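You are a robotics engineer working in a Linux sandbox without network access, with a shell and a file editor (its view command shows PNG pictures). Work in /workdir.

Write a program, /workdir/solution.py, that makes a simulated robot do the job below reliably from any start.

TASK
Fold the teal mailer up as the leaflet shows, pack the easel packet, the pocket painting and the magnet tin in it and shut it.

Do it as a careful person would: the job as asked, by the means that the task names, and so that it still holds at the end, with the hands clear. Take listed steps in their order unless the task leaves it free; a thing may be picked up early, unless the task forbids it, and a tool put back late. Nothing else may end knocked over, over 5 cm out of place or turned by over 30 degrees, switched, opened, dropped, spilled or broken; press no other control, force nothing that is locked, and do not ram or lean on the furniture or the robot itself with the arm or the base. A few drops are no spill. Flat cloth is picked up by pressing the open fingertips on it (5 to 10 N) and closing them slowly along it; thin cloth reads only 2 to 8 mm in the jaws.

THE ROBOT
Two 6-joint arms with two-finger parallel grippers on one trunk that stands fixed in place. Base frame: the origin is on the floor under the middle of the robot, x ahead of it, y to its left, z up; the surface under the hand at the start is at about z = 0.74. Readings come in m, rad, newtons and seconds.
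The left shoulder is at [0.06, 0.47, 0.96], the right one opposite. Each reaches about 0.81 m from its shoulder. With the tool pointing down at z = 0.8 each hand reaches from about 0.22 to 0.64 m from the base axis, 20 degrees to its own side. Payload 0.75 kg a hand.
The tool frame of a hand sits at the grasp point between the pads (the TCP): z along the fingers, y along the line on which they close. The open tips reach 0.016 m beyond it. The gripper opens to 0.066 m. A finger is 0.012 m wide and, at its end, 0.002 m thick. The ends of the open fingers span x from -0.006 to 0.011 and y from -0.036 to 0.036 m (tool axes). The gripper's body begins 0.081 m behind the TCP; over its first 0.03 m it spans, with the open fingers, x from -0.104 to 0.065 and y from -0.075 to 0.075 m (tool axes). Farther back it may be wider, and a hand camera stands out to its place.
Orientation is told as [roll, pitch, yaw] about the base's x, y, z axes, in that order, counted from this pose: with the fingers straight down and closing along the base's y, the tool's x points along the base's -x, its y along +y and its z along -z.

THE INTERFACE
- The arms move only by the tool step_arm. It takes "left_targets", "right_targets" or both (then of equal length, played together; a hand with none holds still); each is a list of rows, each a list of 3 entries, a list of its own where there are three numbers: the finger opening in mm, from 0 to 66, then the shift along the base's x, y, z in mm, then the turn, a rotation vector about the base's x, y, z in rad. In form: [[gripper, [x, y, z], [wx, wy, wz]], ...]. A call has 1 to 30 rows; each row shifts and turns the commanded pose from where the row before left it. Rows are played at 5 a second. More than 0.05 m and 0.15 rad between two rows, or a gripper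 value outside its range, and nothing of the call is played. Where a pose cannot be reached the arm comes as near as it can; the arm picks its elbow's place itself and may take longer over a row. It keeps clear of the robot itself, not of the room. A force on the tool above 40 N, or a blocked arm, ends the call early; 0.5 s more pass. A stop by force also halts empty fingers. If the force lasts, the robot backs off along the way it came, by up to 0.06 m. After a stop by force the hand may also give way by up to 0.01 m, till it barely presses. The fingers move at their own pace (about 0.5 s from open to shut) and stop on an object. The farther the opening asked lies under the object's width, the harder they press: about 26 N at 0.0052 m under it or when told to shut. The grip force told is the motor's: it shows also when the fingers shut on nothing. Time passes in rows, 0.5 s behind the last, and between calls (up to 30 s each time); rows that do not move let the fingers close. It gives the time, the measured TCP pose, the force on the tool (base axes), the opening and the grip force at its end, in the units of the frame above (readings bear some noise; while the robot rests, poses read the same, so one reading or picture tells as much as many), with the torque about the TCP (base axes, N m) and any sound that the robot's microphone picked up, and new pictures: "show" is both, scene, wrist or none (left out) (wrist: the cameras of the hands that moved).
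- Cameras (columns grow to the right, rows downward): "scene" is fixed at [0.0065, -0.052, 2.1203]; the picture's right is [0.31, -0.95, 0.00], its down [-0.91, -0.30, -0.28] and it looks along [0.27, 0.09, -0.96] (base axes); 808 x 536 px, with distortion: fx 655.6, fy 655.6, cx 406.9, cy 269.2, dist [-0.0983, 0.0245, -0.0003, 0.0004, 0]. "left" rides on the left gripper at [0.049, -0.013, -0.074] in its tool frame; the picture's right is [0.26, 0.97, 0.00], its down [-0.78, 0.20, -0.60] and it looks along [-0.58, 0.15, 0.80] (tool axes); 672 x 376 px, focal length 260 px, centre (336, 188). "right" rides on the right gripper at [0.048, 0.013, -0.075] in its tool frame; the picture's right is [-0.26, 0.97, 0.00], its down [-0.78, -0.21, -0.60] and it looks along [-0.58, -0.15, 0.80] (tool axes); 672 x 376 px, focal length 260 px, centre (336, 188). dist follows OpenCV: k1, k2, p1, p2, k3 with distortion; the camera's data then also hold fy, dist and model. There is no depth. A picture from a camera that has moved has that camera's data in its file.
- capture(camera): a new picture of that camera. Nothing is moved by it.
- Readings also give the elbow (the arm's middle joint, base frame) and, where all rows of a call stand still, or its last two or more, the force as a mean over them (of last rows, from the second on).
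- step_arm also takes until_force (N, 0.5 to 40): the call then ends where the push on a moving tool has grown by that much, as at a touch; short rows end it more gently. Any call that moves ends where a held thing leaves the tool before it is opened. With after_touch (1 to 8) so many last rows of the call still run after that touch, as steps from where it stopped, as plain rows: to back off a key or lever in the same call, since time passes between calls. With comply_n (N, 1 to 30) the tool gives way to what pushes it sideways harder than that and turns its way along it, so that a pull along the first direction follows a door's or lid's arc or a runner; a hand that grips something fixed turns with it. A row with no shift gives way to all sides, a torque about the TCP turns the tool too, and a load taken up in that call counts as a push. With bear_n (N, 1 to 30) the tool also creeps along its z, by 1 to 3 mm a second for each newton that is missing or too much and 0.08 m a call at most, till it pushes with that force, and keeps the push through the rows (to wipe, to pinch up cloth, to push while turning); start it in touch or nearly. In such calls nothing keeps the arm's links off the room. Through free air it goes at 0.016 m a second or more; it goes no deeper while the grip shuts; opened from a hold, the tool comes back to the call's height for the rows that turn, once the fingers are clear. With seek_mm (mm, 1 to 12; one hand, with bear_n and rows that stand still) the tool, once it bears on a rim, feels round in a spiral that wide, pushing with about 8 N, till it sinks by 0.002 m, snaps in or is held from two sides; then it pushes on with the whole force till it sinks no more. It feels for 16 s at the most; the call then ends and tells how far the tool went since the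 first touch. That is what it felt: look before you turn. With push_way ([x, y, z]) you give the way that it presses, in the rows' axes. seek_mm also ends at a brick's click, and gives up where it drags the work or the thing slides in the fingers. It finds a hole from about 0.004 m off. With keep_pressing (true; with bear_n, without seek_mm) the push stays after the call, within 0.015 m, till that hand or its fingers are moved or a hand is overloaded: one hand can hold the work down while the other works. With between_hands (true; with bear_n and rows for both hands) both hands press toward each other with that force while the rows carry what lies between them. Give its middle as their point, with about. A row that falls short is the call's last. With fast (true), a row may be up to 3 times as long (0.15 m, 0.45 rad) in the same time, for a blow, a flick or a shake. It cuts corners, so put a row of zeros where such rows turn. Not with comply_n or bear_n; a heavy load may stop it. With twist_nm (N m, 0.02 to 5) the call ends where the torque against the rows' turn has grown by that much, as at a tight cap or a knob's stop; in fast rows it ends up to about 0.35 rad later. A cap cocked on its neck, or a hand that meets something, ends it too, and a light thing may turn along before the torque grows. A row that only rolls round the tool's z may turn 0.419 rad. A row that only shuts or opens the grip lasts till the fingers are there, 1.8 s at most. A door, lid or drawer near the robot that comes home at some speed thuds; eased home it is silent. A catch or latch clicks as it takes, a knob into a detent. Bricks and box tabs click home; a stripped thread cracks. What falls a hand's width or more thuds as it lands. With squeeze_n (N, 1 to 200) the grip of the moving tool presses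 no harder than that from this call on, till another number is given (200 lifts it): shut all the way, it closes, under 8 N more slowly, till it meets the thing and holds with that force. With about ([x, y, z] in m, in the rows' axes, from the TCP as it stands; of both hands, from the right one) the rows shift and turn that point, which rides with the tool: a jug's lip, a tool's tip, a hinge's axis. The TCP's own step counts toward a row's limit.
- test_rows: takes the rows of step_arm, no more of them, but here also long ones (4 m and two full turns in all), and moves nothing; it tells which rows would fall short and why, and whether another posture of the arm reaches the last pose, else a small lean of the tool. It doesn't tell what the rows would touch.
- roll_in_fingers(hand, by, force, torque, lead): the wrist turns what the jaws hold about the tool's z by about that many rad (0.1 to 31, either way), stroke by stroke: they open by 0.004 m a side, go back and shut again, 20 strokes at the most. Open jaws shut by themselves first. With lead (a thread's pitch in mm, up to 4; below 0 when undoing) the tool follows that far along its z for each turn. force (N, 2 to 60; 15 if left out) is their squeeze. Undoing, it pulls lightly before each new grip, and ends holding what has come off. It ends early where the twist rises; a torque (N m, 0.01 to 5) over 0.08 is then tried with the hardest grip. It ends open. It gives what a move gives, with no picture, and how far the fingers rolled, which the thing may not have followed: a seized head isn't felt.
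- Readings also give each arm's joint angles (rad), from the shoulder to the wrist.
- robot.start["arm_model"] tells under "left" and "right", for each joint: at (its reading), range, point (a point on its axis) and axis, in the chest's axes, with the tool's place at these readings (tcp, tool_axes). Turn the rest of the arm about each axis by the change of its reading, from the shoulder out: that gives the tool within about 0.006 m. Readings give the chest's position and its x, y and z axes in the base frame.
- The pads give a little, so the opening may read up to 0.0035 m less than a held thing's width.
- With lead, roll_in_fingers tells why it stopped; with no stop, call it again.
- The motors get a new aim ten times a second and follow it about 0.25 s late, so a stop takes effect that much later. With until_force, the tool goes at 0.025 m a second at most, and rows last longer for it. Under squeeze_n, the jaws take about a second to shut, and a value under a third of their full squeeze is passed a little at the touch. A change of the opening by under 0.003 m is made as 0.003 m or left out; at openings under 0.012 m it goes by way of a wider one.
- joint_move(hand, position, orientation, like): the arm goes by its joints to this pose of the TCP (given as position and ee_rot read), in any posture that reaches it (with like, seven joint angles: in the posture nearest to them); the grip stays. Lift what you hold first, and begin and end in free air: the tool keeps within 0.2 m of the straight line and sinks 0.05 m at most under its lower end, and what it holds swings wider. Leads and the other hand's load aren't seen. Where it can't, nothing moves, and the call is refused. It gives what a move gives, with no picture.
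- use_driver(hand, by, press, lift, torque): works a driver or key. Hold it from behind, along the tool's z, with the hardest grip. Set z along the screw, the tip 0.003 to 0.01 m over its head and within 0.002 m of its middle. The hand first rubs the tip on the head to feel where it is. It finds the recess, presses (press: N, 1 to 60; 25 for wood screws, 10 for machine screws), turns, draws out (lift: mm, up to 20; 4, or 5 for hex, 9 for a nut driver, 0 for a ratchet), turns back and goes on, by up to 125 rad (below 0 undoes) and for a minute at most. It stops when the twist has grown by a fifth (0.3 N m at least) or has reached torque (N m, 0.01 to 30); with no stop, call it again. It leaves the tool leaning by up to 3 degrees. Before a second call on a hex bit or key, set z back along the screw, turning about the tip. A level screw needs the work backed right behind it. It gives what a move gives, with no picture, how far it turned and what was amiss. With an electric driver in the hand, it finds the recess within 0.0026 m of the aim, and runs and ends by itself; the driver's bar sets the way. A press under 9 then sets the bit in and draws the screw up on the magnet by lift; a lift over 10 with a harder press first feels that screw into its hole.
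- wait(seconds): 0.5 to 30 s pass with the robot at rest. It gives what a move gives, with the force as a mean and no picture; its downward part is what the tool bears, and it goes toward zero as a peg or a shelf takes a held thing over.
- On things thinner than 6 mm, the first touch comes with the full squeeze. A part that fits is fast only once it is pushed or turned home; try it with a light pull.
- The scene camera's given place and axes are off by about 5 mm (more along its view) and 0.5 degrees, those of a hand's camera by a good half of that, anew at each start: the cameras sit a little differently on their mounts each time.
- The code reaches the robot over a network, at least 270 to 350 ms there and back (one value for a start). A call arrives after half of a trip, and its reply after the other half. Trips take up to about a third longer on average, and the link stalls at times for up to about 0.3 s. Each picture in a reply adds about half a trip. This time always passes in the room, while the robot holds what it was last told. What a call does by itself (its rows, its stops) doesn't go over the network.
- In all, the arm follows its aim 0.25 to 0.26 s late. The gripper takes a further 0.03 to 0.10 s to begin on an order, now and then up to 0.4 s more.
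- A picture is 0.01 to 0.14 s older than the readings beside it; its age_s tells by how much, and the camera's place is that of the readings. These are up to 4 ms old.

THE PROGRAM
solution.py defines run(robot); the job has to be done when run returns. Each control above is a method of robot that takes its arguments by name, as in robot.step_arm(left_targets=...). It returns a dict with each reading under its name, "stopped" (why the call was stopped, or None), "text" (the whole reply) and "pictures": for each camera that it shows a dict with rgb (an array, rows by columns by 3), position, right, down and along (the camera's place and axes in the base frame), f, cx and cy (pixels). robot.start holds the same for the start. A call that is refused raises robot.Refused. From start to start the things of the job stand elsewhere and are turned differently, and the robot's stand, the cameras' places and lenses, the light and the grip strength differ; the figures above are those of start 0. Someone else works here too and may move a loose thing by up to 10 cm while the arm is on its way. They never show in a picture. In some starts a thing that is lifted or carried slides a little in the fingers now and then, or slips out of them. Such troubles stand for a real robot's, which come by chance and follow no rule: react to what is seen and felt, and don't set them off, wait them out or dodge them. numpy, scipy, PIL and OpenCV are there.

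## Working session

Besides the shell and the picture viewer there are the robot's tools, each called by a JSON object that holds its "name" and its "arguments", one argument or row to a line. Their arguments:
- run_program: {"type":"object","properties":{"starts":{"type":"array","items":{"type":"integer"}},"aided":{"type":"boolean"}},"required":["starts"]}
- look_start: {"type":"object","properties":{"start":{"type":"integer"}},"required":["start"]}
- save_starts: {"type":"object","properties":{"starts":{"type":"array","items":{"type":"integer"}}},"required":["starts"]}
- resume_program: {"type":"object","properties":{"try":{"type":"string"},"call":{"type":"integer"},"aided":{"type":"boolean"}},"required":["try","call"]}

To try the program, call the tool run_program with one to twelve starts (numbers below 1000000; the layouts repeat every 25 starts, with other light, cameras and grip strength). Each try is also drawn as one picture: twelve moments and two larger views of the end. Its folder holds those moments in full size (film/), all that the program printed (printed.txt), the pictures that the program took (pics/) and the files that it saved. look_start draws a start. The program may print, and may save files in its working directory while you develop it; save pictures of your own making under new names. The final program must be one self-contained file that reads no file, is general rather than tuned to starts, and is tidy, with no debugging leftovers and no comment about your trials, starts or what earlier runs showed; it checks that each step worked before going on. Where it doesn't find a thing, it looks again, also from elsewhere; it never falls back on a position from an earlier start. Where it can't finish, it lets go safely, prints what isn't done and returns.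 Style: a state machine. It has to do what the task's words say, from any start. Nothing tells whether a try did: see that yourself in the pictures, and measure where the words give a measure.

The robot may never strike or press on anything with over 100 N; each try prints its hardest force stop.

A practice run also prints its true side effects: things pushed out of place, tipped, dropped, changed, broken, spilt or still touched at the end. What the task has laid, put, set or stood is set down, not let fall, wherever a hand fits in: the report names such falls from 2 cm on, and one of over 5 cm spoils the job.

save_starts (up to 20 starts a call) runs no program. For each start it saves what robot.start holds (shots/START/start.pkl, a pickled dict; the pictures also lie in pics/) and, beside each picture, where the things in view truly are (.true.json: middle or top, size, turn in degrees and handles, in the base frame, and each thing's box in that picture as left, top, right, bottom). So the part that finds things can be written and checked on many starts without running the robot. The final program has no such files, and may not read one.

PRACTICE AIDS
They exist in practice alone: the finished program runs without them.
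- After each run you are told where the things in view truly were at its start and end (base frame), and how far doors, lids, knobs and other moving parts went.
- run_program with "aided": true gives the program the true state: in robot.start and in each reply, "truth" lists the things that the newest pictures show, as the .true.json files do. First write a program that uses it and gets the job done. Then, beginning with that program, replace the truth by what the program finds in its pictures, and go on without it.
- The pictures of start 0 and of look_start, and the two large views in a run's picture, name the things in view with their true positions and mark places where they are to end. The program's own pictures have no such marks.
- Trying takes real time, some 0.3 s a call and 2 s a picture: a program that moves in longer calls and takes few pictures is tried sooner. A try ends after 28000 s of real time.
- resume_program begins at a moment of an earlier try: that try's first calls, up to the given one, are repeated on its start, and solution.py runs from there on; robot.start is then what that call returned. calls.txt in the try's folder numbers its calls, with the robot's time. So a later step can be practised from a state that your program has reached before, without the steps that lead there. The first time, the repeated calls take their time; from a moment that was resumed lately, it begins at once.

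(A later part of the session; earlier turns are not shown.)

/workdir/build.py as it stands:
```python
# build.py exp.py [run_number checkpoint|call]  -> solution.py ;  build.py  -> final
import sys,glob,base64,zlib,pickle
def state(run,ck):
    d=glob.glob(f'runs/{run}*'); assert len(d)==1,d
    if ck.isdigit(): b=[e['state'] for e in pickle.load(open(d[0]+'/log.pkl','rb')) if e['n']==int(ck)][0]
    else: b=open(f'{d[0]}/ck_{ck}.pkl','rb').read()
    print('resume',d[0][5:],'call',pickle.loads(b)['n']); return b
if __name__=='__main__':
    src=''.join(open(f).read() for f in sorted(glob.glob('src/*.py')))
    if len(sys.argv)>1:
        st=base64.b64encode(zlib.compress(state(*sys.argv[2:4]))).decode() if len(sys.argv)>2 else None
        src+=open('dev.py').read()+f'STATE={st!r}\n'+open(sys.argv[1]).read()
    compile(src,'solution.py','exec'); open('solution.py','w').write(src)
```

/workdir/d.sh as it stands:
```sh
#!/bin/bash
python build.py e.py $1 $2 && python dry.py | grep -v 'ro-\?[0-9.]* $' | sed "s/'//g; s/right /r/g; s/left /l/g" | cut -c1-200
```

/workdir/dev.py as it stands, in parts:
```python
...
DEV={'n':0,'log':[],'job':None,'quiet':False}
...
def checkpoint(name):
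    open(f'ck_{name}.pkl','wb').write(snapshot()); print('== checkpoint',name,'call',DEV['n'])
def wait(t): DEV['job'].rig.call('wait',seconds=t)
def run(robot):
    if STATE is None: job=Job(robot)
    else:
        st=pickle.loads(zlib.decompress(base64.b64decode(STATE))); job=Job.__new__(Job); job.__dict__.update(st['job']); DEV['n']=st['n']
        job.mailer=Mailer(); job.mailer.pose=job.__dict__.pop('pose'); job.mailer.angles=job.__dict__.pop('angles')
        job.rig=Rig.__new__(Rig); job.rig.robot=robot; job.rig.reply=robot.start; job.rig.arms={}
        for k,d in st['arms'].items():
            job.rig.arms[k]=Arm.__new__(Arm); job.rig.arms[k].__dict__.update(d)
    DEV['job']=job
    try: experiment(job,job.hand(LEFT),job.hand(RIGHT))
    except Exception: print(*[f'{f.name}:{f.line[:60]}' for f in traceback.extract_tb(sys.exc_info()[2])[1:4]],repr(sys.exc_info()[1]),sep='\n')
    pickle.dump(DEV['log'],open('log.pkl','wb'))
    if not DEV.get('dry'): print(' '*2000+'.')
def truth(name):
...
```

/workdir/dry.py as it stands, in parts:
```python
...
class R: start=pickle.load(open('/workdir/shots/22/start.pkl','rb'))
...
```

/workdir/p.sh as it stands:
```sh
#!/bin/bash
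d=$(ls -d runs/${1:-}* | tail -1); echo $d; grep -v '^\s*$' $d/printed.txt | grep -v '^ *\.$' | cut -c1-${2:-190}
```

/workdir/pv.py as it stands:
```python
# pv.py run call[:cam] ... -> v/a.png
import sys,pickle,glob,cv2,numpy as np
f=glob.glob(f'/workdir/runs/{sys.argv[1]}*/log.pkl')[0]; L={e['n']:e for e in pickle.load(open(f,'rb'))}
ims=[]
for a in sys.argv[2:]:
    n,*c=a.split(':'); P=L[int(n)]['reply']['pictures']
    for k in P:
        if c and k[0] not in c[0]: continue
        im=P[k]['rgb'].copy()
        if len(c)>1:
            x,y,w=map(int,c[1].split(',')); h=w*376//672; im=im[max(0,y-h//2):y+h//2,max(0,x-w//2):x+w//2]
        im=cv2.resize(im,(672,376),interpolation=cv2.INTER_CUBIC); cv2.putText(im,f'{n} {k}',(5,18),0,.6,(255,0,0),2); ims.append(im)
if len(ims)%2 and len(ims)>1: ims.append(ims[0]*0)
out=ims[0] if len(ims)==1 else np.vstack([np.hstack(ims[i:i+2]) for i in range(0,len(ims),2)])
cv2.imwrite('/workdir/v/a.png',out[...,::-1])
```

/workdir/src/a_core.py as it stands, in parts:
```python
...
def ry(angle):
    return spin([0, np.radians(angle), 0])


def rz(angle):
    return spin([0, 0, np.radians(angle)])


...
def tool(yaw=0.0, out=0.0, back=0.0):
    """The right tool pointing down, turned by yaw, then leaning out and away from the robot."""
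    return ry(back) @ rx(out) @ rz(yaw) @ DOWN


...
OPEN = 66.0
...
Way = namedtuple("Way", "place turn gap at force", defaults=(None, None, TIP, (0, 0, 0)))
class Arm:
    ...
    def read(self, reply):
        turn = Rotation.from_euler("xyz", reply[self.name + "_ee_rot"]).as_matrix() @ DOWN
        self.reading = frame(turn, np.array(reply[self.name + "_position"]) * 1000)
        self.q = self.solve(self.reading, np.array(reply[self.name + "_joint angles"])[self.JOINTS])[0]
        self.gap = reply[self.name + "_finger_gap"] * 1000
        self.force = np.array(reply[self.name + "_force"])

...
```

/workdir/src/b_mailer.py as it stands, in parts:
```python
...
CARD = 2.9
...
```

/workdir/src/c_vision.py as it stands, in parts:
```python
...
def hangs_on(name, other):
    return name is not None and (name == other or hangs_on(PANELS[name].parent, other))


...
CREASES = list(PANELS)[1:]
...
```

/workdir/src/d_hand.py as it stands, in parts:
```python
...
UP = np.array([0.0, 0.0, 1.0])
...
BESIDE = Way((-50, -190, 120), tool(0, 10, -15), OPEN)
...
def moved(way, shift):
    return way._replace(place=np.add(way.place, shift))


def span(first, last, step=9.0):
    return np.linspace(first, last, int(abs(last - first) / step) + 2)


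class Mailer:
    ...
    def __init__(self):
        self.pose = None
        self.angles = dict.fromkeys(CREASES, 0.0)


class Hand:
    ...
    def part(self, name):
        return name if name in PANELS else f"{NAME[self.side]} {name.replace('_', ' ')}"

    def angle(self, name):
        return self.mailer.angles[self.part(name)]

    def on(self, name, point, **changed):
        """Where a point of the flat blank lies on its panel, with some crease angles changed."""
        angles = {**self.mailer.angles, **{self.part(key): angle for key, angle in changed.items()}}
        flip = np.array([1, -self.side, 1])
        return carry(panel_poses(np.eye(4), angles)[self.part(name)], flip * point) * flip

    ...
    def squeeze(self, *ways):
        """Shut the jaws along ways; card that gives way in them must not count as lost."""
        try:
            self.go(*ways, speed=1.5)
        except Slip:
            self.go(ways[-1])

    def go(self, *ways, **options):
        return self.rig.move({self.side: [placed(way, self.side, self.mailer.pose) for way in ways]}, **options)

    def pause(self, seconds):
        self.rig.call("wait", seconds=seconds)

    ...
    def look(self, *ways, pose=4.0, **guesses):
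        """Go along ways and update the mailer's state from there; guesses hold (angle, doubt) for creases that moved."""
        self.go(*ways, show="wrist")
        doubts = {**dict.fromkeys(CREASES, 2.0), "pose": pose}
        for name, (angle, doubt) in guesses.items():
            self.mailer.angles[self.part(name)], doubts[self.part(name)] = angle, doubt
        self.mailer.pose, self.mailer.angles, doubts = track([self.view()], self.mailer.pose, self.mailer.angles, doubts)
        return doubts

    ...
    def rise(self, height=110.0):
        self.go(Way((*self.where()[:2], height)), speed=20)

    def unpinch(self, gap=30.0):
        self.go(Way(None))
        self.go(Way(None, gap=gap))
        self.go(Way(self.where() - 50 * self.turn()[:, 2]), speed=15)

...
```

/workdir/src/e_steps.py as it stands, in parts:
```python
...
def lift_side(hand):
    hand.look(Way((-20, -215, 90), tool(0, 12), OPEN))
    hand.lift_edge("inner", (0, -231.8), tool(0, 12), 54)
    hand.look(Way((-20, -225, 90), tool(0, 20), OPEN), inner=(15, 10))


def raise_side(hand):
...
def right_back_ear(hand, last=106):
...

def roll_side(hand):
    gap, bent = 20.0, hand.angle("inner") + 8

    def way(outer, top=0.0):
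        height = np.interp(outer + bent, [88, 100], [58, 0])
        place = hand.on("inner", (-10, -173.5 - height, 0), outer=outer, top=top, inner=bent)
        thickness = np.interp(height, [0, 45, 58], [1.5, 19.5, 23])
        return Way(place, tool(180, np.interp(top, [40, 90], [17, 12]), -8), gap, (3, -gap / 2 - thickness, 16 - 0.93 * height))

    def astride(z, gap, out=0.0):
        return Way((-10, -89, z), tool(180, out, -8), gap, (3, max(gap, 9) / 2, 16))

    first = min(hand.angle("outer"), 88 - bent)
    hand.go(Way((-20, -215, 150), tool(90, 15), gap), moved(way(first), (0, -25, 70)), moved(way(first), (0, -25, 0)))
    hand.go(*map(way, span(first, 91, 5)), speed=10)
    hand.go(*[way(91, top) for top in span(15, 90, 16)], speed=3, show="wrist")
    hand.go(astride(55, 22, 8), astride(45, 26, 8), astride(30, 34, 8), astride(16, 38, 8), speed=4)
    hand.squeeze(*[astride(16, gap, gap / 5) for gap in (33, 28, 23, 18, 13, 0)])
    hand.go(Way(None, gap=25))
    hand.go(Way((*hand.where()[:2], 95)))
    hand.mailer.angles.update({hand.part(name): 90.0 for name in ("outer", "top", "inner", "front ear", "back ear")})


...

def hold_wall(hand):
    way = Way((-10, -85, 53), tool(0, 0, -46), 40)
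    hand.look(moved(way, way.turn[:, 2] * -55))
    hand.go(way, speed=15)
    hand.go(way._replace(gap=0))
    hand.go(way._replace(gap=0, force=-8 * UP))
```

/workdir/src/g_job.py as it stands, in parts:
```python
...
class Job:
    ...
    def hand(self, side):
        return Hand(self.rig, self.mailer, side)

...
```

```bash
cd /workdir && ./p.sh
```

```text
runs/044_start22
159 t411 r(-10,-84,94) e(0,1,-1) F(0,0,-3) g40.3 | M(367,-6)y4 LBe=78 RT=69 LFe=97 RI=109 RO=90 RBe=90 B=91  
160 t413 r(-25,-101,98) e(0,-1,-2) F(3,4,-1) g66.0 | M(367,-6)y4 RFe=90  
   see (369,-8)y4 RT=90[69] RI=90[109]
161 t416 r(-9,-81,86) e(1,0,-2) F(-3,-4,1) g0.0 | M(367,-6)y4  
162 t418 r(-6,-77,74) e(-1,4,1) F(-3,-2,22) g0.0 | M(367,-6)y4  
163 t420 r(-13,-82,96) e(0,-1,-2) F(2,5,-2) g0.0 | M(367,-6)y4  
False
164 t424 r(-48,-85,90) e(2,0,-2) F(0,-4,2) g40.0 | M(367,-6)y4 F=86  
   see (371,-10)y3 RT=90[69] RI=90[109]
165 t426 r(-10,-84,53) e(0,1,0) F(-2,-2,1) g40.0 | M(367,-6)y4  
166 t427 r(-10,-84,52) e(0,1,-1) F(-3,-5,4) g8.3 | M(367,-6)y4 RI=112  
167 t428 r(-10,-84,52) e(0,1,-1) F(-2,-4,10) g8.3 | M(367,-6)y4  
168 t429 l(32,90,52) e(-1,3,-1) F(-1,2,6) g1.8 | M(367,-6)y4  
169 t430 l(31,91,48) e(-1,4,-5) F(0,0,2) g29.8 | M(367,-6)y4 B=82  
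170 t432 l(-2,100,83) e(1,2,-2) F(2,-3,-3) g29.8 | M(367,-6)y4  
171 t434 l(-49,192,119) e(1,2,-1) F(2,-4,-2) g65.8 | M(367,-6)y4  
   see (369,-10)y4 B=81 LBE=77 RT=90[69] RI=90[111]
172 t436 l(33,109,45) e(0,-1,-1) F(-1,3,2) g0.0 | M(367,-6)y4  
173 t438 l(24,81,45) e(1,1,-2) F(-3,5,1) g0.0 | M(367,-6)y4 LBe=104  
174 t440 | M(367,-6)y4  
175 t442 l(11,134,79) e(-1,1,-2) F(2,-4,-1) g0.0 | M(367,-6)y4 LBe=91  
176 t444 l(-51,191,118) e(-1,1,-2) F(1,-3,-1) g65.8 | M(367,-6)y4  
   see (369,-9)y4 LBE=90 RT=90[69] RI=90[111]
== checkpoint rheld call 176
177 t446 l(-18,215,89) e(2,0,-1) F(-3,1,1) g65.8 | M(367,-6)y4  
   see (369,-9)y4 RT=90[69] RI=90[111]
178 t448 l(-1,227,19) e(-1,1,-1) F(0,-1,2) g29.8 | M(367,-6)y4  
179 t449 l(-2,226,3) e(-2,1,-2) F(-2,3,11) g29.8 | M(367,-6)y4  
180 t451 l(0,216,4) e(0,-1,-2) F(-4,13,1) g31.4 | M(367,-6)y4  
181 t457 l(1,190,51) e(1,2,-3) F(-4,10,8) g31.0 | M(368,-7)y4 LI=40 LT=12  
182 t459 | M(368,-7)y4 LI=42  
183 t460 l(-1,210,59) e(-1,0,-1) F(4,-4,-2) g29.8 | M(368,-7)y4 LI=18 LT=-0  
184 t462 l(-21,225,89) e(-1,0,-1) F(4,-3,-2) g65.8 | M(368,-7)y4  
   see (369,-9)y3 LI=16~3 RT=90[69] RI=90[111]
185 t464 l(1,219,21) e(1,0,-1) F(-2,3,3) g49.8 | M(368,-7)y4  
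186 t471 l(2,53,122) e(2,2,-1) F(-5,5,0) g49.9 | M(368,-6)y3 LI=30 LT=7 LO=86  
187 t475 | M(369,-6)y3  
188 t477 l(-8,214,111) e(2,-1,1) F(4,-2,-3) g49.8 | M(369,-6)y3 LI=19 LT=0  
189 t479 l(-49,214,152) e(1,-1,2) F(-1,0,-2) g65.8 | M(369,-6)y3  
   see (371,-8)y3 LO=42 LI=19 RT=90[69] RI=90[111]
== checkpoint lside call 189
190 t486 l(-3,212,99) e(-2,2,-2) F(0,-1,2) g20.1 | M(369,-6)y3  
191 t488 l(-4,213,52) e(-3,2,-2) F(0,-1,1) g20.1 | M(369,-6)y3 LO=42  
192 t492 l(-7,97,82) e(2,2,-1) F(-3,6,2) g20.0 | M(369,-6)y3 LT=2 LI=22 LO=90  
193 t495 l(-7,81,69) e(3,-1,5) F(-3,4,6) g20.1 | M(369,-6)y3 LT=73 LI=34 LFe=115 LBe=100  
194 t499 l(-6,70,21) e(4,0,3) F(-2,6,5) g38.4 | M(369,-6)y3 LI=71 LFe=95 LT=79 LBe=94  
195 t502 l(-8,83,18) e(2,-2,2) F(-2,3,0) g8.4 | M(370,-8)y3 LI=109 LFe=90 LT=71 LBe=90  
196 t504 l(-8,84,18) e(2,-1,2) F(-2,4,2) g25.5 | M(370,-8)y3 LI=104 LT=68  
197 t506 l(-7,82,96) e(1,-1,1) F(1,-2,-2) g25.9 | M(370,-7)y3 LI=58 LT=44 LO=51  
198 t507 l(-25,101,99) e(0,1,-1) F(4,-4,-2) g65.8 | M(370,-7)y3  
   see (371,-10)y3 LO=89[51] LT=90[44] LI=90[58] RT=90[69] RI=90[111]
199 t511 l(-10,81,88) e(0,0,0) F(-2,5,1) g0.0 | M(370,-7)y3  
200 t513 l(-5,77,75) e(0,-4,2) F(1,-1,20) g0.0 | M(370,-7)y3 LI=73 LO=54 LBe=93  
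201 t515 l(-12,80,101) e(1,-1,3) F(0,-1,-3) g0.0 | M(370,-6)y3 LI=58 LO=51 LBe=89  
False
== checkpoint locked call 201
```

```bash
cd /workdir && python - <<'EOF'
s=open('src/e_steps.py').read()
i=s.index('    def astride'); j=s.index('    first = min(hand.angle("outer")')
s=s[:i]+s[j:]
s=s.replace('''def roll_side''','''def astride(z, gap, out=0.0):
    """The way that has one finger on the outside of the side wall and the other inside the mailer."""
    return Way((-10, -89, z), tool(180, out, -8), gap, (3, max(gap, 9) / 2, 16))


def roll_side''')
i=s.index('    hand.squeeze(*[astride'); j=s.index('def hold_wall')
s=s[:i]+'''

def set_tabs(hand):
    """Pinch the double wall shut at its foot and wipe it down, which starts its tabs into their slots."""
    hand.squeeze(*[astride(17, gap, gap / 5) for gap in (33, 28, 23, 18, 13, 0)])
    hand.go(*[astride(17, 0)] * 3, squeeze_n=9)
    hand.go(astride(8, 0)._replace(force=-14 * UP), speed=1.5)
    hand.go(astride(8, 0))
    hand.go(Way(None, gap=38), squeeze_n=200)
    hand.rise(95)
    hand.mailer.angles.update({hand.part(name): 90.0 for name in ("outer", "top", "inner", "front ear", "back ear")})


def press_ridge(hand):
    way = Way((-5, -83, 72), tool(90, 5, -22), 0)
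    hand.look(Way((-25, -100, 100), tool(150, 10, -20), OPEN))
    hand.go(moved(way, (-5, 0, 15)))
    hand.go(way, speed=4)
    for force in (8, 16, 24):
        hand.go(way._replace(force=-force * UP))
    hand.go(way, moved(way, (-8, 0, 25)), speed=10)


'''+s[j:]
open('src/e_steps.py','w').write(s)
EOF
cat > e.py <<'EOF'
def experiment(job,L,R):
    R.go(astride(55, 22, 8), astride(45, 26, 8), astride(30, 34, 8), astride(16, 38, 8), speed=4)
    set_tabs(R)
    press_ridge(R)
    hold_wall(R)
    L.unpinch(); L.look(BESIDE,back=(86,4),back_ear=(80,8)); right_back_ear(L)
    checkpoint('rheld')
    DEV['quiet']=True
    lift_side(L)
    raise_side(L)
    checkpoint('lside')
    DEV['quiet']=False
    roll_side(L); set_tabs(L)
    press_ridge(L)
    checkpoint('locked')
EOF
./d.sh 038 152 | grep -c .; sed -i "s/print(' '\*2000+'.')/print(' '*2600+'.')/" dev.py; python build.py e.py 038 152
```

```text
33
resume 038_start22 call 152
```

{"name": "resume_program", "arguments": {
  "try": "038_start22",
  "call": 152,
  "aided": true
}}

```text
start 22: the program ran to its end; ended at 528 s after 58 calls; force stops 0; side effects: order box right side is still touched; order box right inner is still touched; picture: runs/045_start22/film.png
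truly, at the start (base frame, m): teal mailer middle [0.333, -0.018, 0.75], turned -90.0 degrees; easel packet middle [0.39, -0.38, 0.757], turned 93.0 degrees; teal mailer inside top [0.337, -0.018, 0.752], turned -90.0 degrees; pocket painting middle [0.419, 0.272, 0.757], turned -141.0 degrees; magnet tin middle [0.556, 0.252, 0.757], turned -159.0 degrees; teal mailer right wall top middle [0.334, -0.179, 0.75], turned to -0.0 degrees (shut 90.0, open 0.0); teal mailer right outer wall middle [0.334, -0.141, 0.75], turned to 0.0 degrees (shut 90.0, open 0.0); teal mailer right inner wall middle [0.335, -0.216, 0.75], turned to -0.0 degrees (shut 90.0, open 0.0); teal mailer right back ear middle [0.421, -0.126, 0.75], turned to 0.0 degrees (shut 90.0, open 0.0); teal mailer right front ear middle [0.247, -0.128, 0.75], turned to -0.0 degrees (shut 90.0, open 0.0); teal mailer right lid wing middle [0.509, -0.119, 0.75], turned to 0.0 degrees (shut 90.0, open 0.0); teal mailer back wall middle [0.422, -0.017, 0.75], turned to -0.0 degrees (shut 90.0, open 0.0); packing board middle [0.413, -0.017, 0.744], turned -90.0 degrees; teal mailer left inner wall middle [0.331, 0.18, 0.75], turned to -0.0 degrees (shut 90.0, open 0.0); teal mailer left wall top middle [0.332, 0.143, 0.75], turned to -0.0 degrees (shut 90.0, open 0.0); teal mailer left outer wall middle [0.332, 0.105, 0.75], turned to 0.0 degrees (shut 90.0, open 0.0)
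truly, at the end (base frame, m): teal mailer middle [0.369, -0.006, 0.75], turned -88.0 degrees; easel packet middle [0.391, -0.38, 0.757], turned 93.0 degrees; teal mailer inside top [0.373, -0.005, 0.752], turned -88.0 degrees; pocket painting middle [0.42, 0.272, 0.757], turned -141.0 degrees; magnet tin middle [0.557, 0.252, 0.757], turned -159.0 degrees; teal mailer right wall top middle [0.373, -0.09, 0.82], turned to 88.9 degrees (shut 90.0, open 0.0); teal mailer right front ear middle [0.342, -0.092, 0.784], turned to 89.5 degrees (shut 90.0, open 0.0); teal mailer right inner wall middle [0.373, -0.087, 0.786], turned to 91.5 degrees (shut 90.0, open 0.0); teal mailer right outer wall middle [0.373, -0.094, 0.785], turned to 89.9 degrees (shut 90.0, open 0.0); teal mailer left wall top middle [0.365, 0.08, 0.82], turned to 88.2 degrees (shut 90.0, open 0.0); teal mailer right back ear middle [0.403, -0.089, 0.784], turned to 89.5 degrees (shut 90.0, open 0.0); teal mailer left lid wing middle [0.419, 0.099, 0.872], turned to 0.0 degrees (shut 90.0, open 0.0); teal mailer left inner wall middle [0.366, 0.076, 0.786], turned to 91.2 degrees (shut 90.0, open 0.0); teal mailer left outer wall middle [0.365, 0.083, 0.785], turned to 89.6 degrees (shut 90.0, open 0.0); teal mailer right lid wing middle [0.428, -0.106, 0.872], turned to 0.0 degrees (shut 90.0, open 0.0); teal mailer front wall middle [0.315, -0.008, 0.785], turned to 89.3 degrees (shut 90.0, open 0.0)
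truly, parts that move: teal mailer right wall top turns from 90 (shut) to 0 (open) degrees: -0 at the start, -0 to 98.9 on the way, 88.9 at the end; teal mailer right outer wall turns from 90 (shut) to 0 (open) degrees: 0 at the start, 0 to 90.4 on the way, 89.9 at the end; teal mailer right inner wall turns from 90 (shut) to 0 (open) degrees: -0 at the start, -0 to 107.1 on the way, 91.5 at the end; teal mailer right back ear turns from 90 (shut) to 0 (open) degrees: 0 at the start, 0 to 93.2 on the way, 89.5 at the end; teal mailer right front ear turns from 90 (shut) to 0 (open) degrees: -0 at the start, -0 to 94 on the way, 89.5 at the end; teal mailer right lid wing turns from 90 (shut) to 0 (open) degrees: 0 at the start, 0 to 0 on the way, 0 at the end; teal mailer back wall turns from 90 (shut) to 0 (open) degrees: -0 at the start, -0 to 91.1 on the way, 90.1 at the end; teal mailer left inner wall turns from 90 (shut) to 0 (open) degrees: -0 at the start, -0 to 104.4 on the way, 91.2 at the end
                                                                                                                                                                                                                                                                                                                                                                                                                                                                                                                                                                                                                                                                                                                                                                                                                                                                                                                                                                                                                                                                                                                                                                                                                                                                                                                                                                                                                                    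                                                                                                                                                                                                                                                                                                                                                                                                                                                                                                                                                                                                                                                                                                                                                                                                                                                                                                                                                                                                                                                                                                                                                              .
```

```bash
cd /workdir && ./p.sh
```

```text
runs/045_start22
153 t401 r(-7,-70,20) e(3,0,1) F(-2,-6,4) g38.3 | M(366,-6)y3 RI=53 RO=89 RFe=90 LBe=78 RT=98 RBe=90 LFe=97 F=86  
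154 t404 r(-7,-82,19) e(3,2,2) F(-1,-3,2) g8.6 | M(366,-5)y3 RI=107 RT=73  
155 t406 r(-7,-82,19) e(3,2,2) F(-1,-3,2) g8.6 | M(366,-5)y3  
156 t408 r(-7,-82,15) e(3,2,7) F(-1,-2,23) g9.1 | M(366,-5)y3 RI=100 RT=80  
157 t409 r(-7,-83,13) e(3,2,5) F(-3,-2,15) g8.6 | M(366,-5)y3  ['heard: click, click']
158 t411 r(-7,-83,13) e(3,2,5) F(1,2,0) g37.6 | M(366,-5)y3 F=88  
159 t413 r(-8,-83,94) e(-1,0,-1) F(1,1,-3) g37.6 | M(366,-5)y3  
160 t415 r(-25,-102,99) e(0,-2,-1) F(3,4,-1) g65.6 | M(366,-5)y3 B=91  
   see (368,-7)y3 RT=90[80] RI=90[99]
161 t418 r(-9,-84,86) e(1,-1,-1) F(-2,-3,2) g0.0 | M(366,-5)y3  
162 t420 r(-6,-80,75) e(-1,3,3) F(-6,-6,8) g0.0 | M(366,-5)y3  
163 t421 r(-6,-80,75) e(-1,3,3) F(-5,-4,14) g0.0 | M(366,-5)y3 RT=82 RI=98  
164 t422 r(-6,-79,74) e(-1,4,2) F(-3,-2,19) g0.0 | M(366,-5)y3 RT=85 RI=95 RO=90  
165 t423 r(-6,-79,74) e(-1,4,2) F(-2,0,23) g0.0 | M(366,-5)y3 RT=88 RI=92  
166 t425 r(-13,-85,95) e(0,-2,-2) F(2,2,-2) g0.0 | M(366,-5)y3  
167 t428 r(-48,-84,90) e(2,1,-1) F(0,-4,0) g40.0 | M(366,-5)y3  
   see (370,-9)y3
168 t430 r(-11,-84,51) e(-1,1,-2) F(-1,-3,3) g40.0 | M(366,-5)y3  
169 t432 r(-10,-84,51) e(0,1,-2) F(-3,-5,2) g8.5 | M(366,-5)y3  
170 t433 r(-10,-83,50) e(0,2,-3) F(-3,-1,12) g8.5 | M(366,-5)y3  
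171 t434 l(31,90,51) e(0,3,-1) F(-2,3,6) g1.8 | M(366,-5)y3  
172 t435 l(31,91,50) e(0,4,-3) F(-1,0,2) g29.8 | M(366,-5)y3  
173 t437 l(-2,98,84) e(0,1,-3) F(2,-3,-3) g29.8 | M(366,-5)y3  
174 t438 l(-51,192,119) e(-1,2,-1) F(2,-3,-2) g65.8 | M(366,-5)y3  
   see (369,-9)y3 B=88 LBE=79
175 t441 l(24,108,43) e(-2,-1,0) F(-2,3,0) g0.0 | M(366,-5)y3  
176 t443 l(20,82,42) e(2,1,-2) F(-1,4,2) g0.0 | M(366,-5)y3 LBe=106  
177 t445 | M(366,-4)y3  
178 t447 l(5,135,76) e(-1,1,-2) F(2,-4,-2) g0.0 | M(366,-4)y3 LBe=91  
179 t449 l(-51,190,120) e(-1,0,0) F(2,-3,-1) g65.9 | M(366,-4)y3  
   see (369,-8)y3 LBE=91
== checkpoint rheld call 179
   see (368,-8)y3
   see (369,-8)y2 LI=16~3
   see (371,-7)y3 LO=42 LI=19
== checkpoint lside call 192
193 t492 l(-4,214,96) e(-2,2,-4) F(-1,-1,1) g20.2 | M(368,-5)y3 LI=18  
194 t493 l(-3,216,51) e(-2,4,-2) F(0,0,2) g20.2 | M(368,-5)y3 LO=42  
195 t498 l(-7,98,81) e(2,3,-2) F(-4,5,2) g19.9 | M(368,-5)y3 LT=3 LI=21 LO=90  
196 t501 l(-6,82,69) e(4,0,4) F(-2,4,5) g20.2 | M(368,-5)y2 LT=76 LI=32 LBe=95  
197 t505 l(-7,71,20) e(4,1,1) F(-4,7,5) g38.2 | M(368,-5)y3 LI=52 LFe=90 LT=98 LBe=90  
198 t508 l(-5,84,19) e(5,-1,2) F(-1,4,3) g8.4 | M(369,-6)y2 LI=104 LT=76  
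199 t510 l(-6,84,19) e(4,-1,2) F(0,5,3) g8.4 | M(369,-6)y2  
200 t512 l(-5,84,18) e(5,-1,10) F(-2,8,29) g8.5 | M(369,-6)y2 LI=100 LT=80  ['heard: click, click']
201 t513 l(-5,84,18) e(5,-1,10) F(-5,8,18) g8.5 | M(369,-6)y2  
202 t514 l(-10,83,7) e(0,-1,-1) F(0,-1,1) g38.5 | M(369,-6)y2  
203 t516 l(-11,82,95) e(-1,-1,0) F(0,-1,-2) g38.5 | M(369,-6)y2  
204 t518 l(-25,101,98) e(0,1,-2) F(2,-5,-1) g66.0 | M(369,-6)y2  
   see (371,-9)y2 LT=90[81] LI=90[99]
205 t521 l(-11,83,85) e(-1,0,-2) F(-2,4,0) g0.0 | M(369,-6)y2  
206 t523 l(-6,81,74) e(-1,-2,2) F(-4,7,6) g0.0 | M(369,-6)y2 LI=99  
207 t524 l(-6,80,73) e(-1,-3,1) F(-4,6,12) g0.0 | M(369,-6)y2 LT=82 LI=97  
208 t525 l(-6,80,73) e(-1,-3,1) F(-2,2,20) g0.0 | M(369,-6)y2 LT=85 LI=94  
209 t526 l(-5,80,73) e(0,-3,1) F(-1,1,29) g0.0 | M(369,-6)y2 LT=88 LI=92  
210 t527 l(-11,81,99) e(2,-2,2) F(1,-2,-3) g0.0 | M(369,-6)y2  
== checkpoint locked call 210
```

```bash
cd /workdir
cat > src/f_lid.py <<'EOF'


# --------------------------------------------------------------------- lid

FLANK = Way((-10, -175, 135), rz(-10) @ tool(0, 62), OPEN)


def fold_wing(hand, last=155):
    def way(angle):
        turn = rz(np.interp(angle, [30, 150], [24, -12])) @ tool(0, 62)
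        return Way(hand.on("wing", (152, -110, -5), wing=angle), turn, 0)

    hand.look(FLANK, lid=(hand.angle("lid"), 5))
    first = hand.angle("wing") - 20
    hand.go(moved(way(first), (10, -55, 20)), way(first))
    hand.go(*map(way, span(first, last)), speed=7, show="wrist")
    hand.pause(4)
    hand.go(*map(way, span(last, 60, 18)))
    hand.look(FLANK, lid=(hand.angle("lid"), 8), wing=(88, 20))


def fold_flap(hand, last=108):
    def way(angle, gap=0.0, away=0.0):
        turn = ry(90 - hand.angle("back") - hand.angle("lid") - angle) @ tool(-90, 85)
        return Way(hand.on("flap", (260, -54, CARD / 2), flap=angle) - away * turn[:, 2], turn, gap)

    hand.look(way(hand.angle("flap"), 50, 90), lid=(hand.angle("lid"), 5), flap=(hand.angle("flap"), 5))
    first = hand.angle("flap")
    hand.go(way(first, 50), speed=15)
    hand.go(way(first))
    hand.go(*map(way, span(first, last)), speed=7, show="wrist")
    hand.pause(3)
    rest = 0.645 * (last - 15)
    hand.go(*map(way, span(last, rest)))
    hand.go(way(rest, 30))
    hand.look(way(rest, 30, 50), FLANK, lid=(hand.angle("lid"), 8), flap=(rest, 15))
EOF
cat > e.py <<'EOF'
def experiment(job,L,R):
    L.go(BESIDE,FLANK)
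    fold_flap(L)
    checkpoint('flap')
    fold_wing(L)
    checkpoint('lwing')
    L.go(BESIDE); hold_wall(L); R.unpinch(36); R.go(BESIDE)
    fold_wing(R)
    checkpoint('wings')
EOF
./d.sh 045 210
```

```text
resume 045_start22 call 210
215 fold_flap l[ 23.  54. 165.] ro-1.5 {rail/lwing: 6, fing/lwing: 0}
216 fold_flap l[ 26.  54. 191.] ro-0.5 {fing/lwing: 0, rail/lwing: 6}
== flap
220 fold_wing l[ 71. 106. 100.] ro-0.6 {fing/lwing: 1}
221 fold_wing l[34. 50. 99.] ro-0.9 {fing/lwing: 0}
== lwing
225 hold_wall l[-50.  85.  91.] ro2.1 {hands: 35}
226 hold_wall l[-10.  85.  53.] ro2.1 {hands: 20, d405/flap: 9}
227 hold_wall l[-10.  85.  53.] ro2.1 {hands: 20, fing/lfront ear: 1, fing/louter: 0, fing/ltop: 0, fing/linner: 0, d405/flap: 9}
228 hold_wall l[-10.  85.  53.] ro2.1 {hands: 20, fing/lfront ear: 1, fing/louter: 0, fing/ltop: 0, fing/linner: 0, d405/flap: 9}
229 unpinch r[-10. -85.  53.] ro2.2 {hands: 20, fing/rfront ear: 1, fing/router: 0, fing/rtop: 0, fing/rinner: 0, d405/flap: 10}
230 unpinch r[-10. -85.  53.] ro2.2 {hands: 20, d405/flap: 10}
231 unpinch r[-46. -85.  88.] ro2.1 {hands: 20}
234 fold_wing r[  71. -106.  100.] ro-0.5 {fing/rwing: 0}
235 fold_wing r[ 34. -50.  99.] ro-0.8 {fing/rwing: 0}
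== wings
```

```bash
cd /workdir && sed -i 's/(260, -54, CARD/(269, -55, CARD/' src/f_lid.py && sed -i 's/Way((-10, -85, 53), tool(0, 0, -46), 40)/Way((-6, -85, 55), tool(0, 0, -50), 40)/; s/for force in (8, 16, 24)/for force in (8, 16, 26)/' src/e_steps.py && cat > e.py <<'EOF'
def experiment(job,L,R):
    L.go(BESIDE)
    fold_wing(L)
    checkpoint('lwing')
    L.go(BESIDE); hold_wall(L); R.unpinch(36); R.go(BESIDE,FLANK)
    fold_flap(R)
    checkpoint('flap')
    fold_wing(R)
    L.unpinch(36); L.look(BESIDE,FLANK)
    checkpoint('wings')
EOF
./d.sh 045 210
```

```text
resume 045_start22 call 210
213 fold_wing l[ 71. 106. 100.] ro-0.6 {fing/lwing: 1}
214 fold_wing l[34. 50. 99.] ro-0.9 {fing/lwing: 0}
== lwing
218 hold_wall l[-48.  85.  90.] ro2.1 {hands: 32}
219 hold_wall l[-6. 85. 55.] ro2.2 {hands: 20}
220 hold_wall l[-6. 85. 55.] ro2.2 {hands: 20, fing/lfront ear: 1, fing/louter: 0, fing/ltop: 0, fing/linner: 0}
221 hold_wall l[-6. 85. 55.] ro2.2 {hands: 20, fing/lfront ear: 1, fing/louter: 0, fing/ltop: 0, fing/linner: 0}
222 unpinch r[-10. -85.  53.] ro2.2 {hands: 20, fing/rfront ear: 1, fing/router: 0, fing/rtop: 0, fing/rinner: 0}
223 unpinch r[-10. -85.  53.] ro2.2 {hands: 20}
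224 unpinch r[-46. -85.  88.] ro2.1 {hands: 20}
229 fold_flap r[ 15. -55. 163.] ro-1.4 {rail/rwing: 8}
230 fold_flap r[ 18. -55. 196.] ro-0.5 {rail/rwing: 8}
== flap
234 fold_wing r[  71. -106.  100.] ro-0.5 {fing/rwing: 0}
235 fold_wing r[ 34. -50.  99.] ro-0.8 {fing/rwing: 0}
238 unpinch l[-6. 85. 55.] ro2.2 {fing/lfront ear: 1, fing/louter: 0, fing/ltop: 0, fing/linner: 0}
== wings
```

{"name": "resume_program", "arguments": {
  "try": "045_start22",
  "call": 210,
  "aided": true
}}

```text
start 22: the program ran to its end; ended at 621 s after 34 calls; force stops 0; side effects: none; picture: runs/046_start22/film.png
truly, at the start (base frame, m): teal mailer middle [0.333, -0.018, 0.75], turned -90.0 degrees; easel packet middle [0.39, -0.38, 0.757], turned 93.0 degrees; teal mailer inside top [0.337, -0.018, 0.752], turned -90.0 degrees; pocket painting middle [0.419, 0.272, 0.757], turned -141.0 degrees; magnet tin middle [0.556, 0.252, 0.757], turned -159.0 degrees; teal mailer right wall top middle [0.334, -0.179, 0.75], turned to -0.0 degrees (shut 90.0, open 0.0); teal mailer right outer wall middle [0.334, -0.141, 0.75], turned to 0.0 degrees (shut 90.0, open 0.0); teal mailer right inner wall middle [0.335, -0.216, 0.75], turned to -0.0 degrees (shut 90.0, open 0.0); teal mailer right back ear middle [0.421, -0.126, 0.75], turned to 0.0 degrees (shut 90.0, open 0.0); teal mailer right front ear middle [0.247, -0.128, 0.75], turned to -0.0 degrees (shut 90.0, open 0.0); teal mailer right lid wing middle [0.509, -0.119, 0.75], turned to 0.0 degrees (shut 90.0, open 0.0); teal mailer back wall middle [0.422, -0.017, 0.75], turned to -0.0 degrees (shut 90.0, open 0.0); packing board middle [0.413, -0.017, 0.744], turned -90.0 degrees; teal mailer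 left inner wall middle [0.331, 0.18, 0.75], turned to -0.0 degrees (shut 90.0, open 0.0); teal mailer left wall top middle [0.332, 0.143, 0.75], turned to -0.0 degrees (shut 90.0, open 0.0); teal mailer left outer wall middle [0.332, 0.105, 0.75], turned to 0.0 degrees (shut 90.0, open 0.0)
truly, at the end (base frame, m): teal mailer middle [0.375, -0.007, 0.75], turned -87.0 degrees; easel packet middle [0.392, -0.38, 0.757], turned 93.0 degrees; teal mailer inside top [0.379, -0.006, 0.752], turned -87.0 degrees; pocket painting middle [0.42, 0.272, 0.757], turned -141.0 degrees; magnet tin middle [0.557, 0.252, 0.757], turned -159.0 degrees; teal mailer left lid wing middle [0.401, 0.074, 0.872], turned to 85.2 degrees (shut 90.0, open 0.0); teal mailer right lid wing middle [0.41, -0.084, 0.872], turned to 85.5 degrees (shut 90.0, open 0.0); teal mailer left wall top middle [0.369, 0.078, 0.82], turned to 88.2 degrees (shut 90.0, open 0.0); teal mailer right wall top middle [0.38, -0.092, 0.82], turned to 88.4 degrees (shut 90.0, open 0.0); teal mailer left outer wall middle [0.369, 0.082, 0.785], turned to 89.6 degrees (shut 90.0, open 0.0); teal mailer right outer wall middle [0.38, -0.095, 0.785], turned to 89.6 degrees (shut 90.0, open 0.0); teal mailer left inner wall middle [0.37, 0.075, 0.786], turned to 91.2 degrees (shut 90.0, open 0.0); teal mailer right front ear middle [0.349, -0.093, 0.784], turned to 89.5 degrees (shut 90.0, open 0.0); teal mailer right inner wall middle [0.379, -0.088, 0.786], turned to 91.0 degrees (shut 90.0, open 0.0); teal mailer left back ear middle [0.4, 0.08, 0.784], turned to 89.5 degrees (shut 90.0, open 0.0); teal mailer right back ear middle [0.41, -0.09, 0.784], turned to 89.5 degrees (shut 90.0, open 0.0)
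truly, parts that move: teal mailer right wall top turns from 90 (shut) to 0 (open) degrees: -0 at the start, -0 to 98.9 on the way, 88.4 at the end; teal mailer right outer wall turns from 90 (shut) to 0 (open) degrees: 0 at the start, 0 to 90.4 on the way, 89.6 at the end; teal mailer right inner wall turns from 90 (shut) to 0 (open) degrees: -0 at the start, -0 to 107.1 on the way, 91 at the end; teal mailer right back ear turns from 90 (shut) to 0 (open) degrees: 0 at the start, 0 to 93.2 on the way, 89.5 at the end; teal mailer right front ear turns from 90 (shut) to 0 (open) degrees: -0 at the start, -0 to 94 on the way, 89.5 at the end; teal mailer right lid wing turns from 90 (shut) to 0 (open) degrees: 0 at the start, 0 to 147.5 on the way, 85.5 at the end; teal mailer back wall turns from 90 (shut) to 0 (open) degrees: -0 at the start, -0 to 91.1 on the way, 89.2 at the end; teal mailer left inner wall turns from 90 (shut) to 0 (open) degrees: -0 at the start, -0 to 104.4 on the way, 91.2 at the end
                                                                                                                                                                                                                                                                                                                                                                                                                                                                                                                                                                                                                                                                                                                                                                                                                                                                                                                                                                                                                                                                                                                                                                                                                                                                                                                                                                                                                               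                                                                                                                                                                                                                                                                                                                                                                                                                                                                                                                                                                                                                                                                                                                                                                                                                                                                                                                                                                                                                                                                                                                                                                   .
```

```bash
cd /workdir && ./p.sh
```

```text
runs/046_start22
211 t531 l(-51,191,118) e(-1,1,-2) F(3,-3,-1) g65.7 | M(369,-6)y2 RT=89 RFe=90 RI=92 RO=90 RBe=90 F=89 B=90 LT=88  
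212 t534 l(-12,176,131) e(-2,1,-4) F(1,0,3) g65.7 | M(369,-6)y2  
   see (371,-8)y3 Lid=-1
213 t537 l(68,104,100) e(-3,-2,1) F(-5,4,2) g0.0 | M(369,-6)y2 LBe=90 LO=90  
214 t542 l(32,50,96) e(-2,0,-3) F(-3,4,2) g0.0 | M(368,-5)y3 TILT1 LW=146 LI=91  
215 t547 | M(369,-5)y3 TILT1  
216 t549 l(29,99,98) e(1,0,-1) F(-3,2,2) g0.0 | M(369,-5)y2 LW=85  
217 t551 l(-10,177,134) e(0,2,-1) F(4,-1,-4) g65.9 | M(369,-5)y2  
   see (372,-7)y3 Lid=-2 LW=83
== checkpoint lwing call 217
218 t554 l(-50,189,118) e(0,-1,-2) F(-1,3,1) g65.9 | M(369,-5)y2  
219 t556 l(-49,85,91) e(-1,0,1) F(0,4,3) g39.9 | M(369,-5)y2 LFe=90  
   see (371,-8)y2 F=86[89]
220 t558 l(-6,84,55) e(0,-1,0) F(-2,4,2) g39.9 | M(369,-4)y2  
221 t560 l(-5,84,55) e(1,-1,0) F(-2,5,3) g8.6 | M(370,-5)y2  
222 t561 l(-5,85,54) e(1,0,-1) F(-3,6,11) g8.6 | M(370,-5)y2  
223 t562 r(-8,-85,50) e(3,1,-3) F(0,-2,1) g8.5 | M(370,-5)y2  
224 t563 r(-8,-85,51) e(3,1,-2) F(-1,-2,2) g35.5 | M(370,-5)y2  
225 t565 r(-43,-87,84) e(0,-1,-1) F(1,5,-2) g35.5 | M(370,-5)y2  
226 t568 r(-8,-176,132) e(2,-1,-3) F(-3,-1,2) g65.5 | M(370,-5)y3  
227 t572 r(62,-146,222) e(1,-1,-2) F(-3,-1,1) g50.5 | M(370,-5)y3  
   see (371,-9)y3 Lid=3[-1] T=1
228 t575 r(60,-56,214) e(2,-1,-2) F(-4,-3,1) g50.5 | M(370,-5)y3  
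229 t576 r(61,-56,214) e(2,-1,-2) F(-5,-4,2) g1.8 | M(370,-5)y3 T=2 Lid=-2  
230 t582 r(21,-55,165) e(1,0,2) F(-4,-3,6) g1.8 | M(371,-5)y3 T=107 Lid=1  
231 t586 | M(371,-5)y3  
232 t589 r(25,-55,195) e(1,0,-1) F(0,2,-2) g1.8 | M(371,-5)y3 T=60  
233 t591 r(25,-55,197) e(1,0,1) F(0,0,-3) g29.8 | M(371,-5)y3  
234 t593 r(-11,-175,133) e(-1,0,-2) F(4,2,-3) g65.8 | M(371,-5)y3  
   see (373,-10)y3 Lid=5[0] T=58
== checkpoint flap call 234
235 t595 r(-11,-175,134) e(-1,0,-1) F(-3,0,0) g65.8 | M(371,-5)y3  
   see (374,-9)y3 Lid=5[0]
236 t598 r(73,-105,98) e(-1,2,-2) F(-6,-2,2) g0.0 | M(371,-5)y3  
237 t603 r(36,-50,94) e(-1,-1,-5) F(-4,-4,3) g0.0 | M(374,-6)y4 TILT1 RW=146 Lid=-1  
238 t608 | M(374,-6)y4 TILT1  
239 t610 r(32,-98,96) e(0,1,-3) F(-6,-2,1) g0.0 | M(374,-6)y4 RW=86  
240 t612 r(-12,-175,134) e(-2,0,-1) F(4,1,-2) g65.9 | M(374,-6)y4  
   see (377,-9)y3 Lid=2[-1] RW=86
241 t614 l(-7,85,55) e(3,-2,0) F(-1,2,1) g8.5 | M(374,-6)y4  
242 t615 l(-7,85,54) e(3,-2,-1) F(-1,3,3) g35.5 | M(375,-7)y3  
243 t616 l(-46,86,86) e(0,1,-1) F(1,-4,-4) g35.5 | M(375,-7)y3  
244 t620 l(-13,176,130) e(-3,1,-5) F(0,-1,3) g65.5 | M(375,-7)y3  
   see (376,-9)y3
== checkpoint wings call 244
```

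```bash
cd /workdir
cat >> src/f_lid.py <<'EOF'


def tuck_flap(hand):
    """With one finger on the flap and the other over the lid, lower the lid and lead the flap behind the front wall."""
    def way(lid):
        flap = np.interp(lid, [first, max(48, first + 5)], [bent, 116])
        return Way(hand.on("flap", (268, -15, 0), lid=lid, flap=flap), tool(-90, 5, -25), 54, (3, -27, 16))

    hand.look(Way((-40, -90, 225), tool(-45, 10, -20), OPEN), lid=(hand.angle("lid"), 5), flap=(hand.angle("flap"), 5))
    first, bent = hand.angle("lid"), hand.angle("flap")
    hand.go(moved(way(first), (-10, 0, 30)), way(first), speed=20)
    hand.go(*map(way, span(first, 30, 4)), speed=6, show="wrist")
    hand.go(*map(way, span(30, 48, 4)), speed=6, show="wrist")
    hand.go(*map(way, span(48, 62, 4)), speed=6, show="wrist")


def lower_lid(hand):
    def way(lid):
        return Way(hand.on("lid", (190, -15, 0), lid=lid), tool(-90, 5, np.interp(lid, [62, 85], [-25, -5])), OPEN, (3, 33, 16))

    hand.go(way(62))
    hand.go(*map(way, span(62, 76, 4)), speed=4, show="wrist")
    hand.go(*map(way, span(76, 90, 4)), speed=4, show="wrist")
    hand.go(way(90)._replace(force=-12 * UP), speed=4)
    hand.pause(4)
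    hand.rise(130)
    hand.look(FLANK, lid=(85, 10), flap=(92, 8))
EOF
cat > e.py <<'EOF'
def experiment(job,L,R):
    job.mailer.angles.update(back=89.5,front=89.5,lid=-1)
    tuck_flap(R)
    checkpoint('tucked')
    lower_lid(R)
    wait(10); R.look(FLANK)
EOF
python - <<'EOF'
s=open('src/d_hand.py').read()
s=s.replace('''        self.angles = dict.fromkeys(CREASES, 0.0)
''','''        self.angles = dict.fromkeys(CREASES, 0.0)
        self.locked = set()
''').replace('''{**dict.fromkeys(CREASES, 2.0), "pose": pose}''','''{**dict.fromkeys(CREASES, 2.0), **dict.fromkeys(self.mailer.locked, 0.01), "pose": pose}''')
open('src/d_hand.py','w').write(s)
s=open('dev.py').read()
s=s.replace("job.mailer.angles=job.__dict__.pop('angles')","job.mailer.angles=job.__dict__.pop('angles'); job.mailer.locked=job.__dict__.pop('locked',set())")
open('dev.py','w').write(s)
s=open('e.py').read()
s=s.replace("    tuck_flap","    job.mailer.locked={c for c in CREASES if not hangs_on(c,'lid')}; job.mailer.angles.update(dict.fromkeys(job.mailer.locked,89.7))\n    tuck_flap",1)
open('e.py','w').write(s)
EOF
./d.sh 046 244
```

```text
resume 046_start22 call 244
== tucked
250 lower_lid r[-34. -15.  90.] ro3.0 {fing/flap: 0}
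251 lower_lid r[-42. -15.  81.] ro2.7 {fing/flap: 0}
254 lower_lid r[-46. -15. 130.] ro2.6 {rail/flap: 0, fing/flap: 0}
255 lower_lid r[ -10. -175.  135.] ro-0.8 {fing/flap: 0, WRIST%: 29}
```

{"name": "resume_program", "arguments": {
  "try": "046_start22",
  "call": 244,
  "aided": true
}}

```text
start 22: the program ran to its end; ended at 667 s after 14 calls; force stops 0; side effects: none; picture: runs/047_start22/film.png
truly, at the start (base frame, m): teal mailer middle [0.333, -0.018, 0.75], turned -90.0 degrees; easel packet middle [0.39, -0.38, 0.757], turned 93.0 degrees; teal mailer inside top [0.337, -0.018, 0.752], turned -90.0 degrees; pocket painting middle [0.419, 0.272, 0.757], turned -141.0 degrees; magnet tin middle [0.556, 0.252, 0.757], turned -159.0 degrees; teal mailer right wall top middle [0.334, -0.179, 0.75], turned to -0.0 degrees (shut 90.0, open 0.0); teal mailer right outer wall middle [0.334, -0.141, 0.75], turned to 0.0 degrees (shut 90.0, open 0.0); teal mailer right inner wall middle [0.335, -0.216, 0.75], turned to -0.0 degrees (shut 90.0, open 0.0); teal mailer right back ear middle [0.421, -0.126, 0.75], turned to 0.0 degrees (shut 90.0, open 0.0); teal mailer right front ear middle [0.247, -0.128, 0.75], turned to -0.0 degrees (shut 90.0, open 0.0); teal mailer right lid wing middle [0.509, -0.119, 0.75], turned to 0.0 degrees (shut 90.0, open 0.0); teal mailer back wall middle [0.422, -0.017, 0.75], turned to -0.0 degrees (shut 90.0, open 0.0); packing board middle [0.413, -0.017, 0.744], turned -90.0 degrees; teal mailer left inner wall middle [0.331, 0.18, 0.75], turned to -0.0 degrees (shut 90.0, open 0.0); teal mailer left wall top middle [0.332, 0.143, 0.75], turned to -0.0 degrees (shut 90.0, open 0.0); teal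 mailer left outer wall middle [0.332, 0.105, 0.75], turned to 0.0 degrees (shut 90.0, open 0.0)
truly, at the end (base frame, m): teal mailer middle [0.39, -0.066, 0.75], turned -63.0 degrees; easel packet middle [0.392, -0.38, 0.757], turned 93.0 degrees; teal mailer inside top [0.393, -0.064, 0.752], turned -63.0 degrees; pocket painting middle [0.42, 0.272, 0.757], turned -141.0 degrees; magnet tin middle [0.557, 0.252, 0.757], turned -159.0 degrees; teal mailer right lid wing middle [0.428, -0.135, 0.849], turned to 87.4 degrees (shut 90.0, open 0.0); teal mailer right wall top middle [0.429, -0.142, 0.82], turned to 88.4 degrees (shut 90.0, open 0.0); teal mailer right front ear middle [0.402, -0.156, 0.784], turned to 89.5 degrees (shut 90.0, open 0.0); teal mailer right outer wall middle [0.43, -0.145, 0.785], turned to 89.6 degrees (shut 90.0, open 0.0); teal mailer tuck flap middle [0.358, -0.083, 0.9], turned to 67.5 degrees (shut 90.0, open 0.0); teal mailer right inner wall middle [0.427, -0.139, 0.786], turned to 91.0 degrees (shut 90.0, open 0.0); teal mailer right back ear middle [0.455, -0.129, 0.783], turned to 89.5 degrees (shut 90.0, open 0.0); teal mailer lid middle [0.411, -0.056, 0.863], turned to 32.7 degrees (shut 90.0, open 0.0); teal mailer front wall middle [0.341, -0.091, 0.785], turned to 89.4 degrees (shut 90.0, open 0.0); teal mailer left lid wing middle [0.357, 0.004, 0.849], turned to 87.4 degrees (shut 90.0, open 0.0); teal mailer left wall top middle [0.351, 0.01, 0.82], turned to 88.9 degrees (shut 90.0, open 0.0)
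truly, parts that move: teal mailer right wall top turns from 90 (shut) to 0 (open) degrees: -0 at the start, -0 to 89.5 on the way, 88.4 at the end; teal mailer right outer wall turns from 90 (shut) to 0 (open) degrees: 0 at the start, 0 to 90 on the way, 89.6 at the end; teal mailer right inner wall turns from 90 (shut) to 0 (open) degrees: -0 at the start, -0 to 91.5 on the way, 91 at the end; teal mailer right back ear turns from 90 (shut) to 0 (open) degrees: 0 at the start, 0 to 89.5 on the way, 89.5 at the end; teal mailer right front ear turns from 90 (shut) to 0 (open) degrees: -0 at the start, -0 to 89.5 on the way, 89.5 at the end; teal mailer right lid wing turns from 90 (shut) to 0 (open) degrees: 0 at the start, 0 to 147.5 on the way, 87.4 at the end; teal mailer back wall turns from 90 (shut) to 0 (open) degrees: -0 at the start, -0 to 91.1 on the way, 91.1 at the end; teal mailer left inner wall turns from 90 (shut) to 0 (open) degrees: -0 at the start, -0 to 91.8 on the way, 91.2 at the end
                                                                                                                                                                                                                                                                                                                                                                                                                                                                                                                                                                                                                                                                                                                                                                                                                                                                                                                                                                                                                                                                                                                                                                                                                                                                                                                                                                                                                                 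                                                                                                                                                                                                                                                                                                                                                                                                                                                                                                                                                                                                                                                                                                                                                                                                                                                                                                                                                                                                                                                                                                                                                                 .
```

```bash
cd /workdir && ./p.sh
```

```text
runs/047_start22
245 t623 r(-40,-90,221) e(0,0,-4) F(-2,-4,-1) g65.9 | M(375,-7)y3 LW=85 LT=88 T=60 RW=86 LO=90 RT=88 RI=91 RO=90 RBe=90 F=89  
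   see (376,-11)y4 Lid=-1 T=59~3
246 t626 r(47,-15,207) e(-2,0,-3) F(0,0,4) g53.9 | M(375,-7)y3 T=66 B=89  
247 t630 r(-5,-17,151) e(2,-2,-1) F(0,1,5) g53.8 | M(375,-7)y3 T=103 Lid=24 B=91  
248 t634 r(-10,-16,116) e(2,-1,2) F(1,0,6) g54.7 | M(375,-7)y3 T=118 Lid=35 RW=88 LW=88 RFe=90  
249 t636 r(-17,-14,94) e(0,1,3) F(-1,-1,7) g54.6 | M(377,-6)y3 T=114 Lid=54  
== checkpoint tucked call 249
250 t637 r(-31,-17,92) e(3,-2,2) F(4,6,0) g66.0 | M(366,-9)y2 T=107  
251 t640 r(-32,-12,94) e(11,3,12) F(-1,-5,11) g66.0 | M(363,-8)y3 T=105  
252 t643 r(-30,-11,95) e(16,4,26) F(-1,-4,22) g66.0 | M(363,-8)y3 T=103 F=87  
253 t644 r(-29,-11,95) e(16,4,26) F(2,-1,36) g66.0 | M(363,-8)y3  
254 t649 | M(363,-8)y3  
255 t650 r(-31,-10,130) e(-1,1,0) F(0,2,-2) g65.7 | M(365,-8)y2 T=83 Lid=40 F=89  
256 t654 r(-9,-176,133) e(1,-1,-2) F(-4,-1,2) g65.6 | M(390,-66)y27 T=68 Lid=33  
   see (384,-17)y5 Lid=87[33] T=92~8[68]
257 t666 | M(390,-66)y27  
258 t667 r(-10,-176,132) e(0,-1,-3) F(-4,0,0) g65.6 | M(390,-66)y27  
   see (390,-31)y5 Lid=88[33] T=92[68]
```

```bash
cd /workdir && python pv.py 047 245 247 248 249 && ls runs/047_start22/film
```

```text
00_526s.png
01_526s.png
02_554s.png
03_554s.png
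04_586s.png
05_586s.png
06_620s.png
07_620s.png
08_654s.png
09_654s.png
10_667s.png
11_667s.png
```

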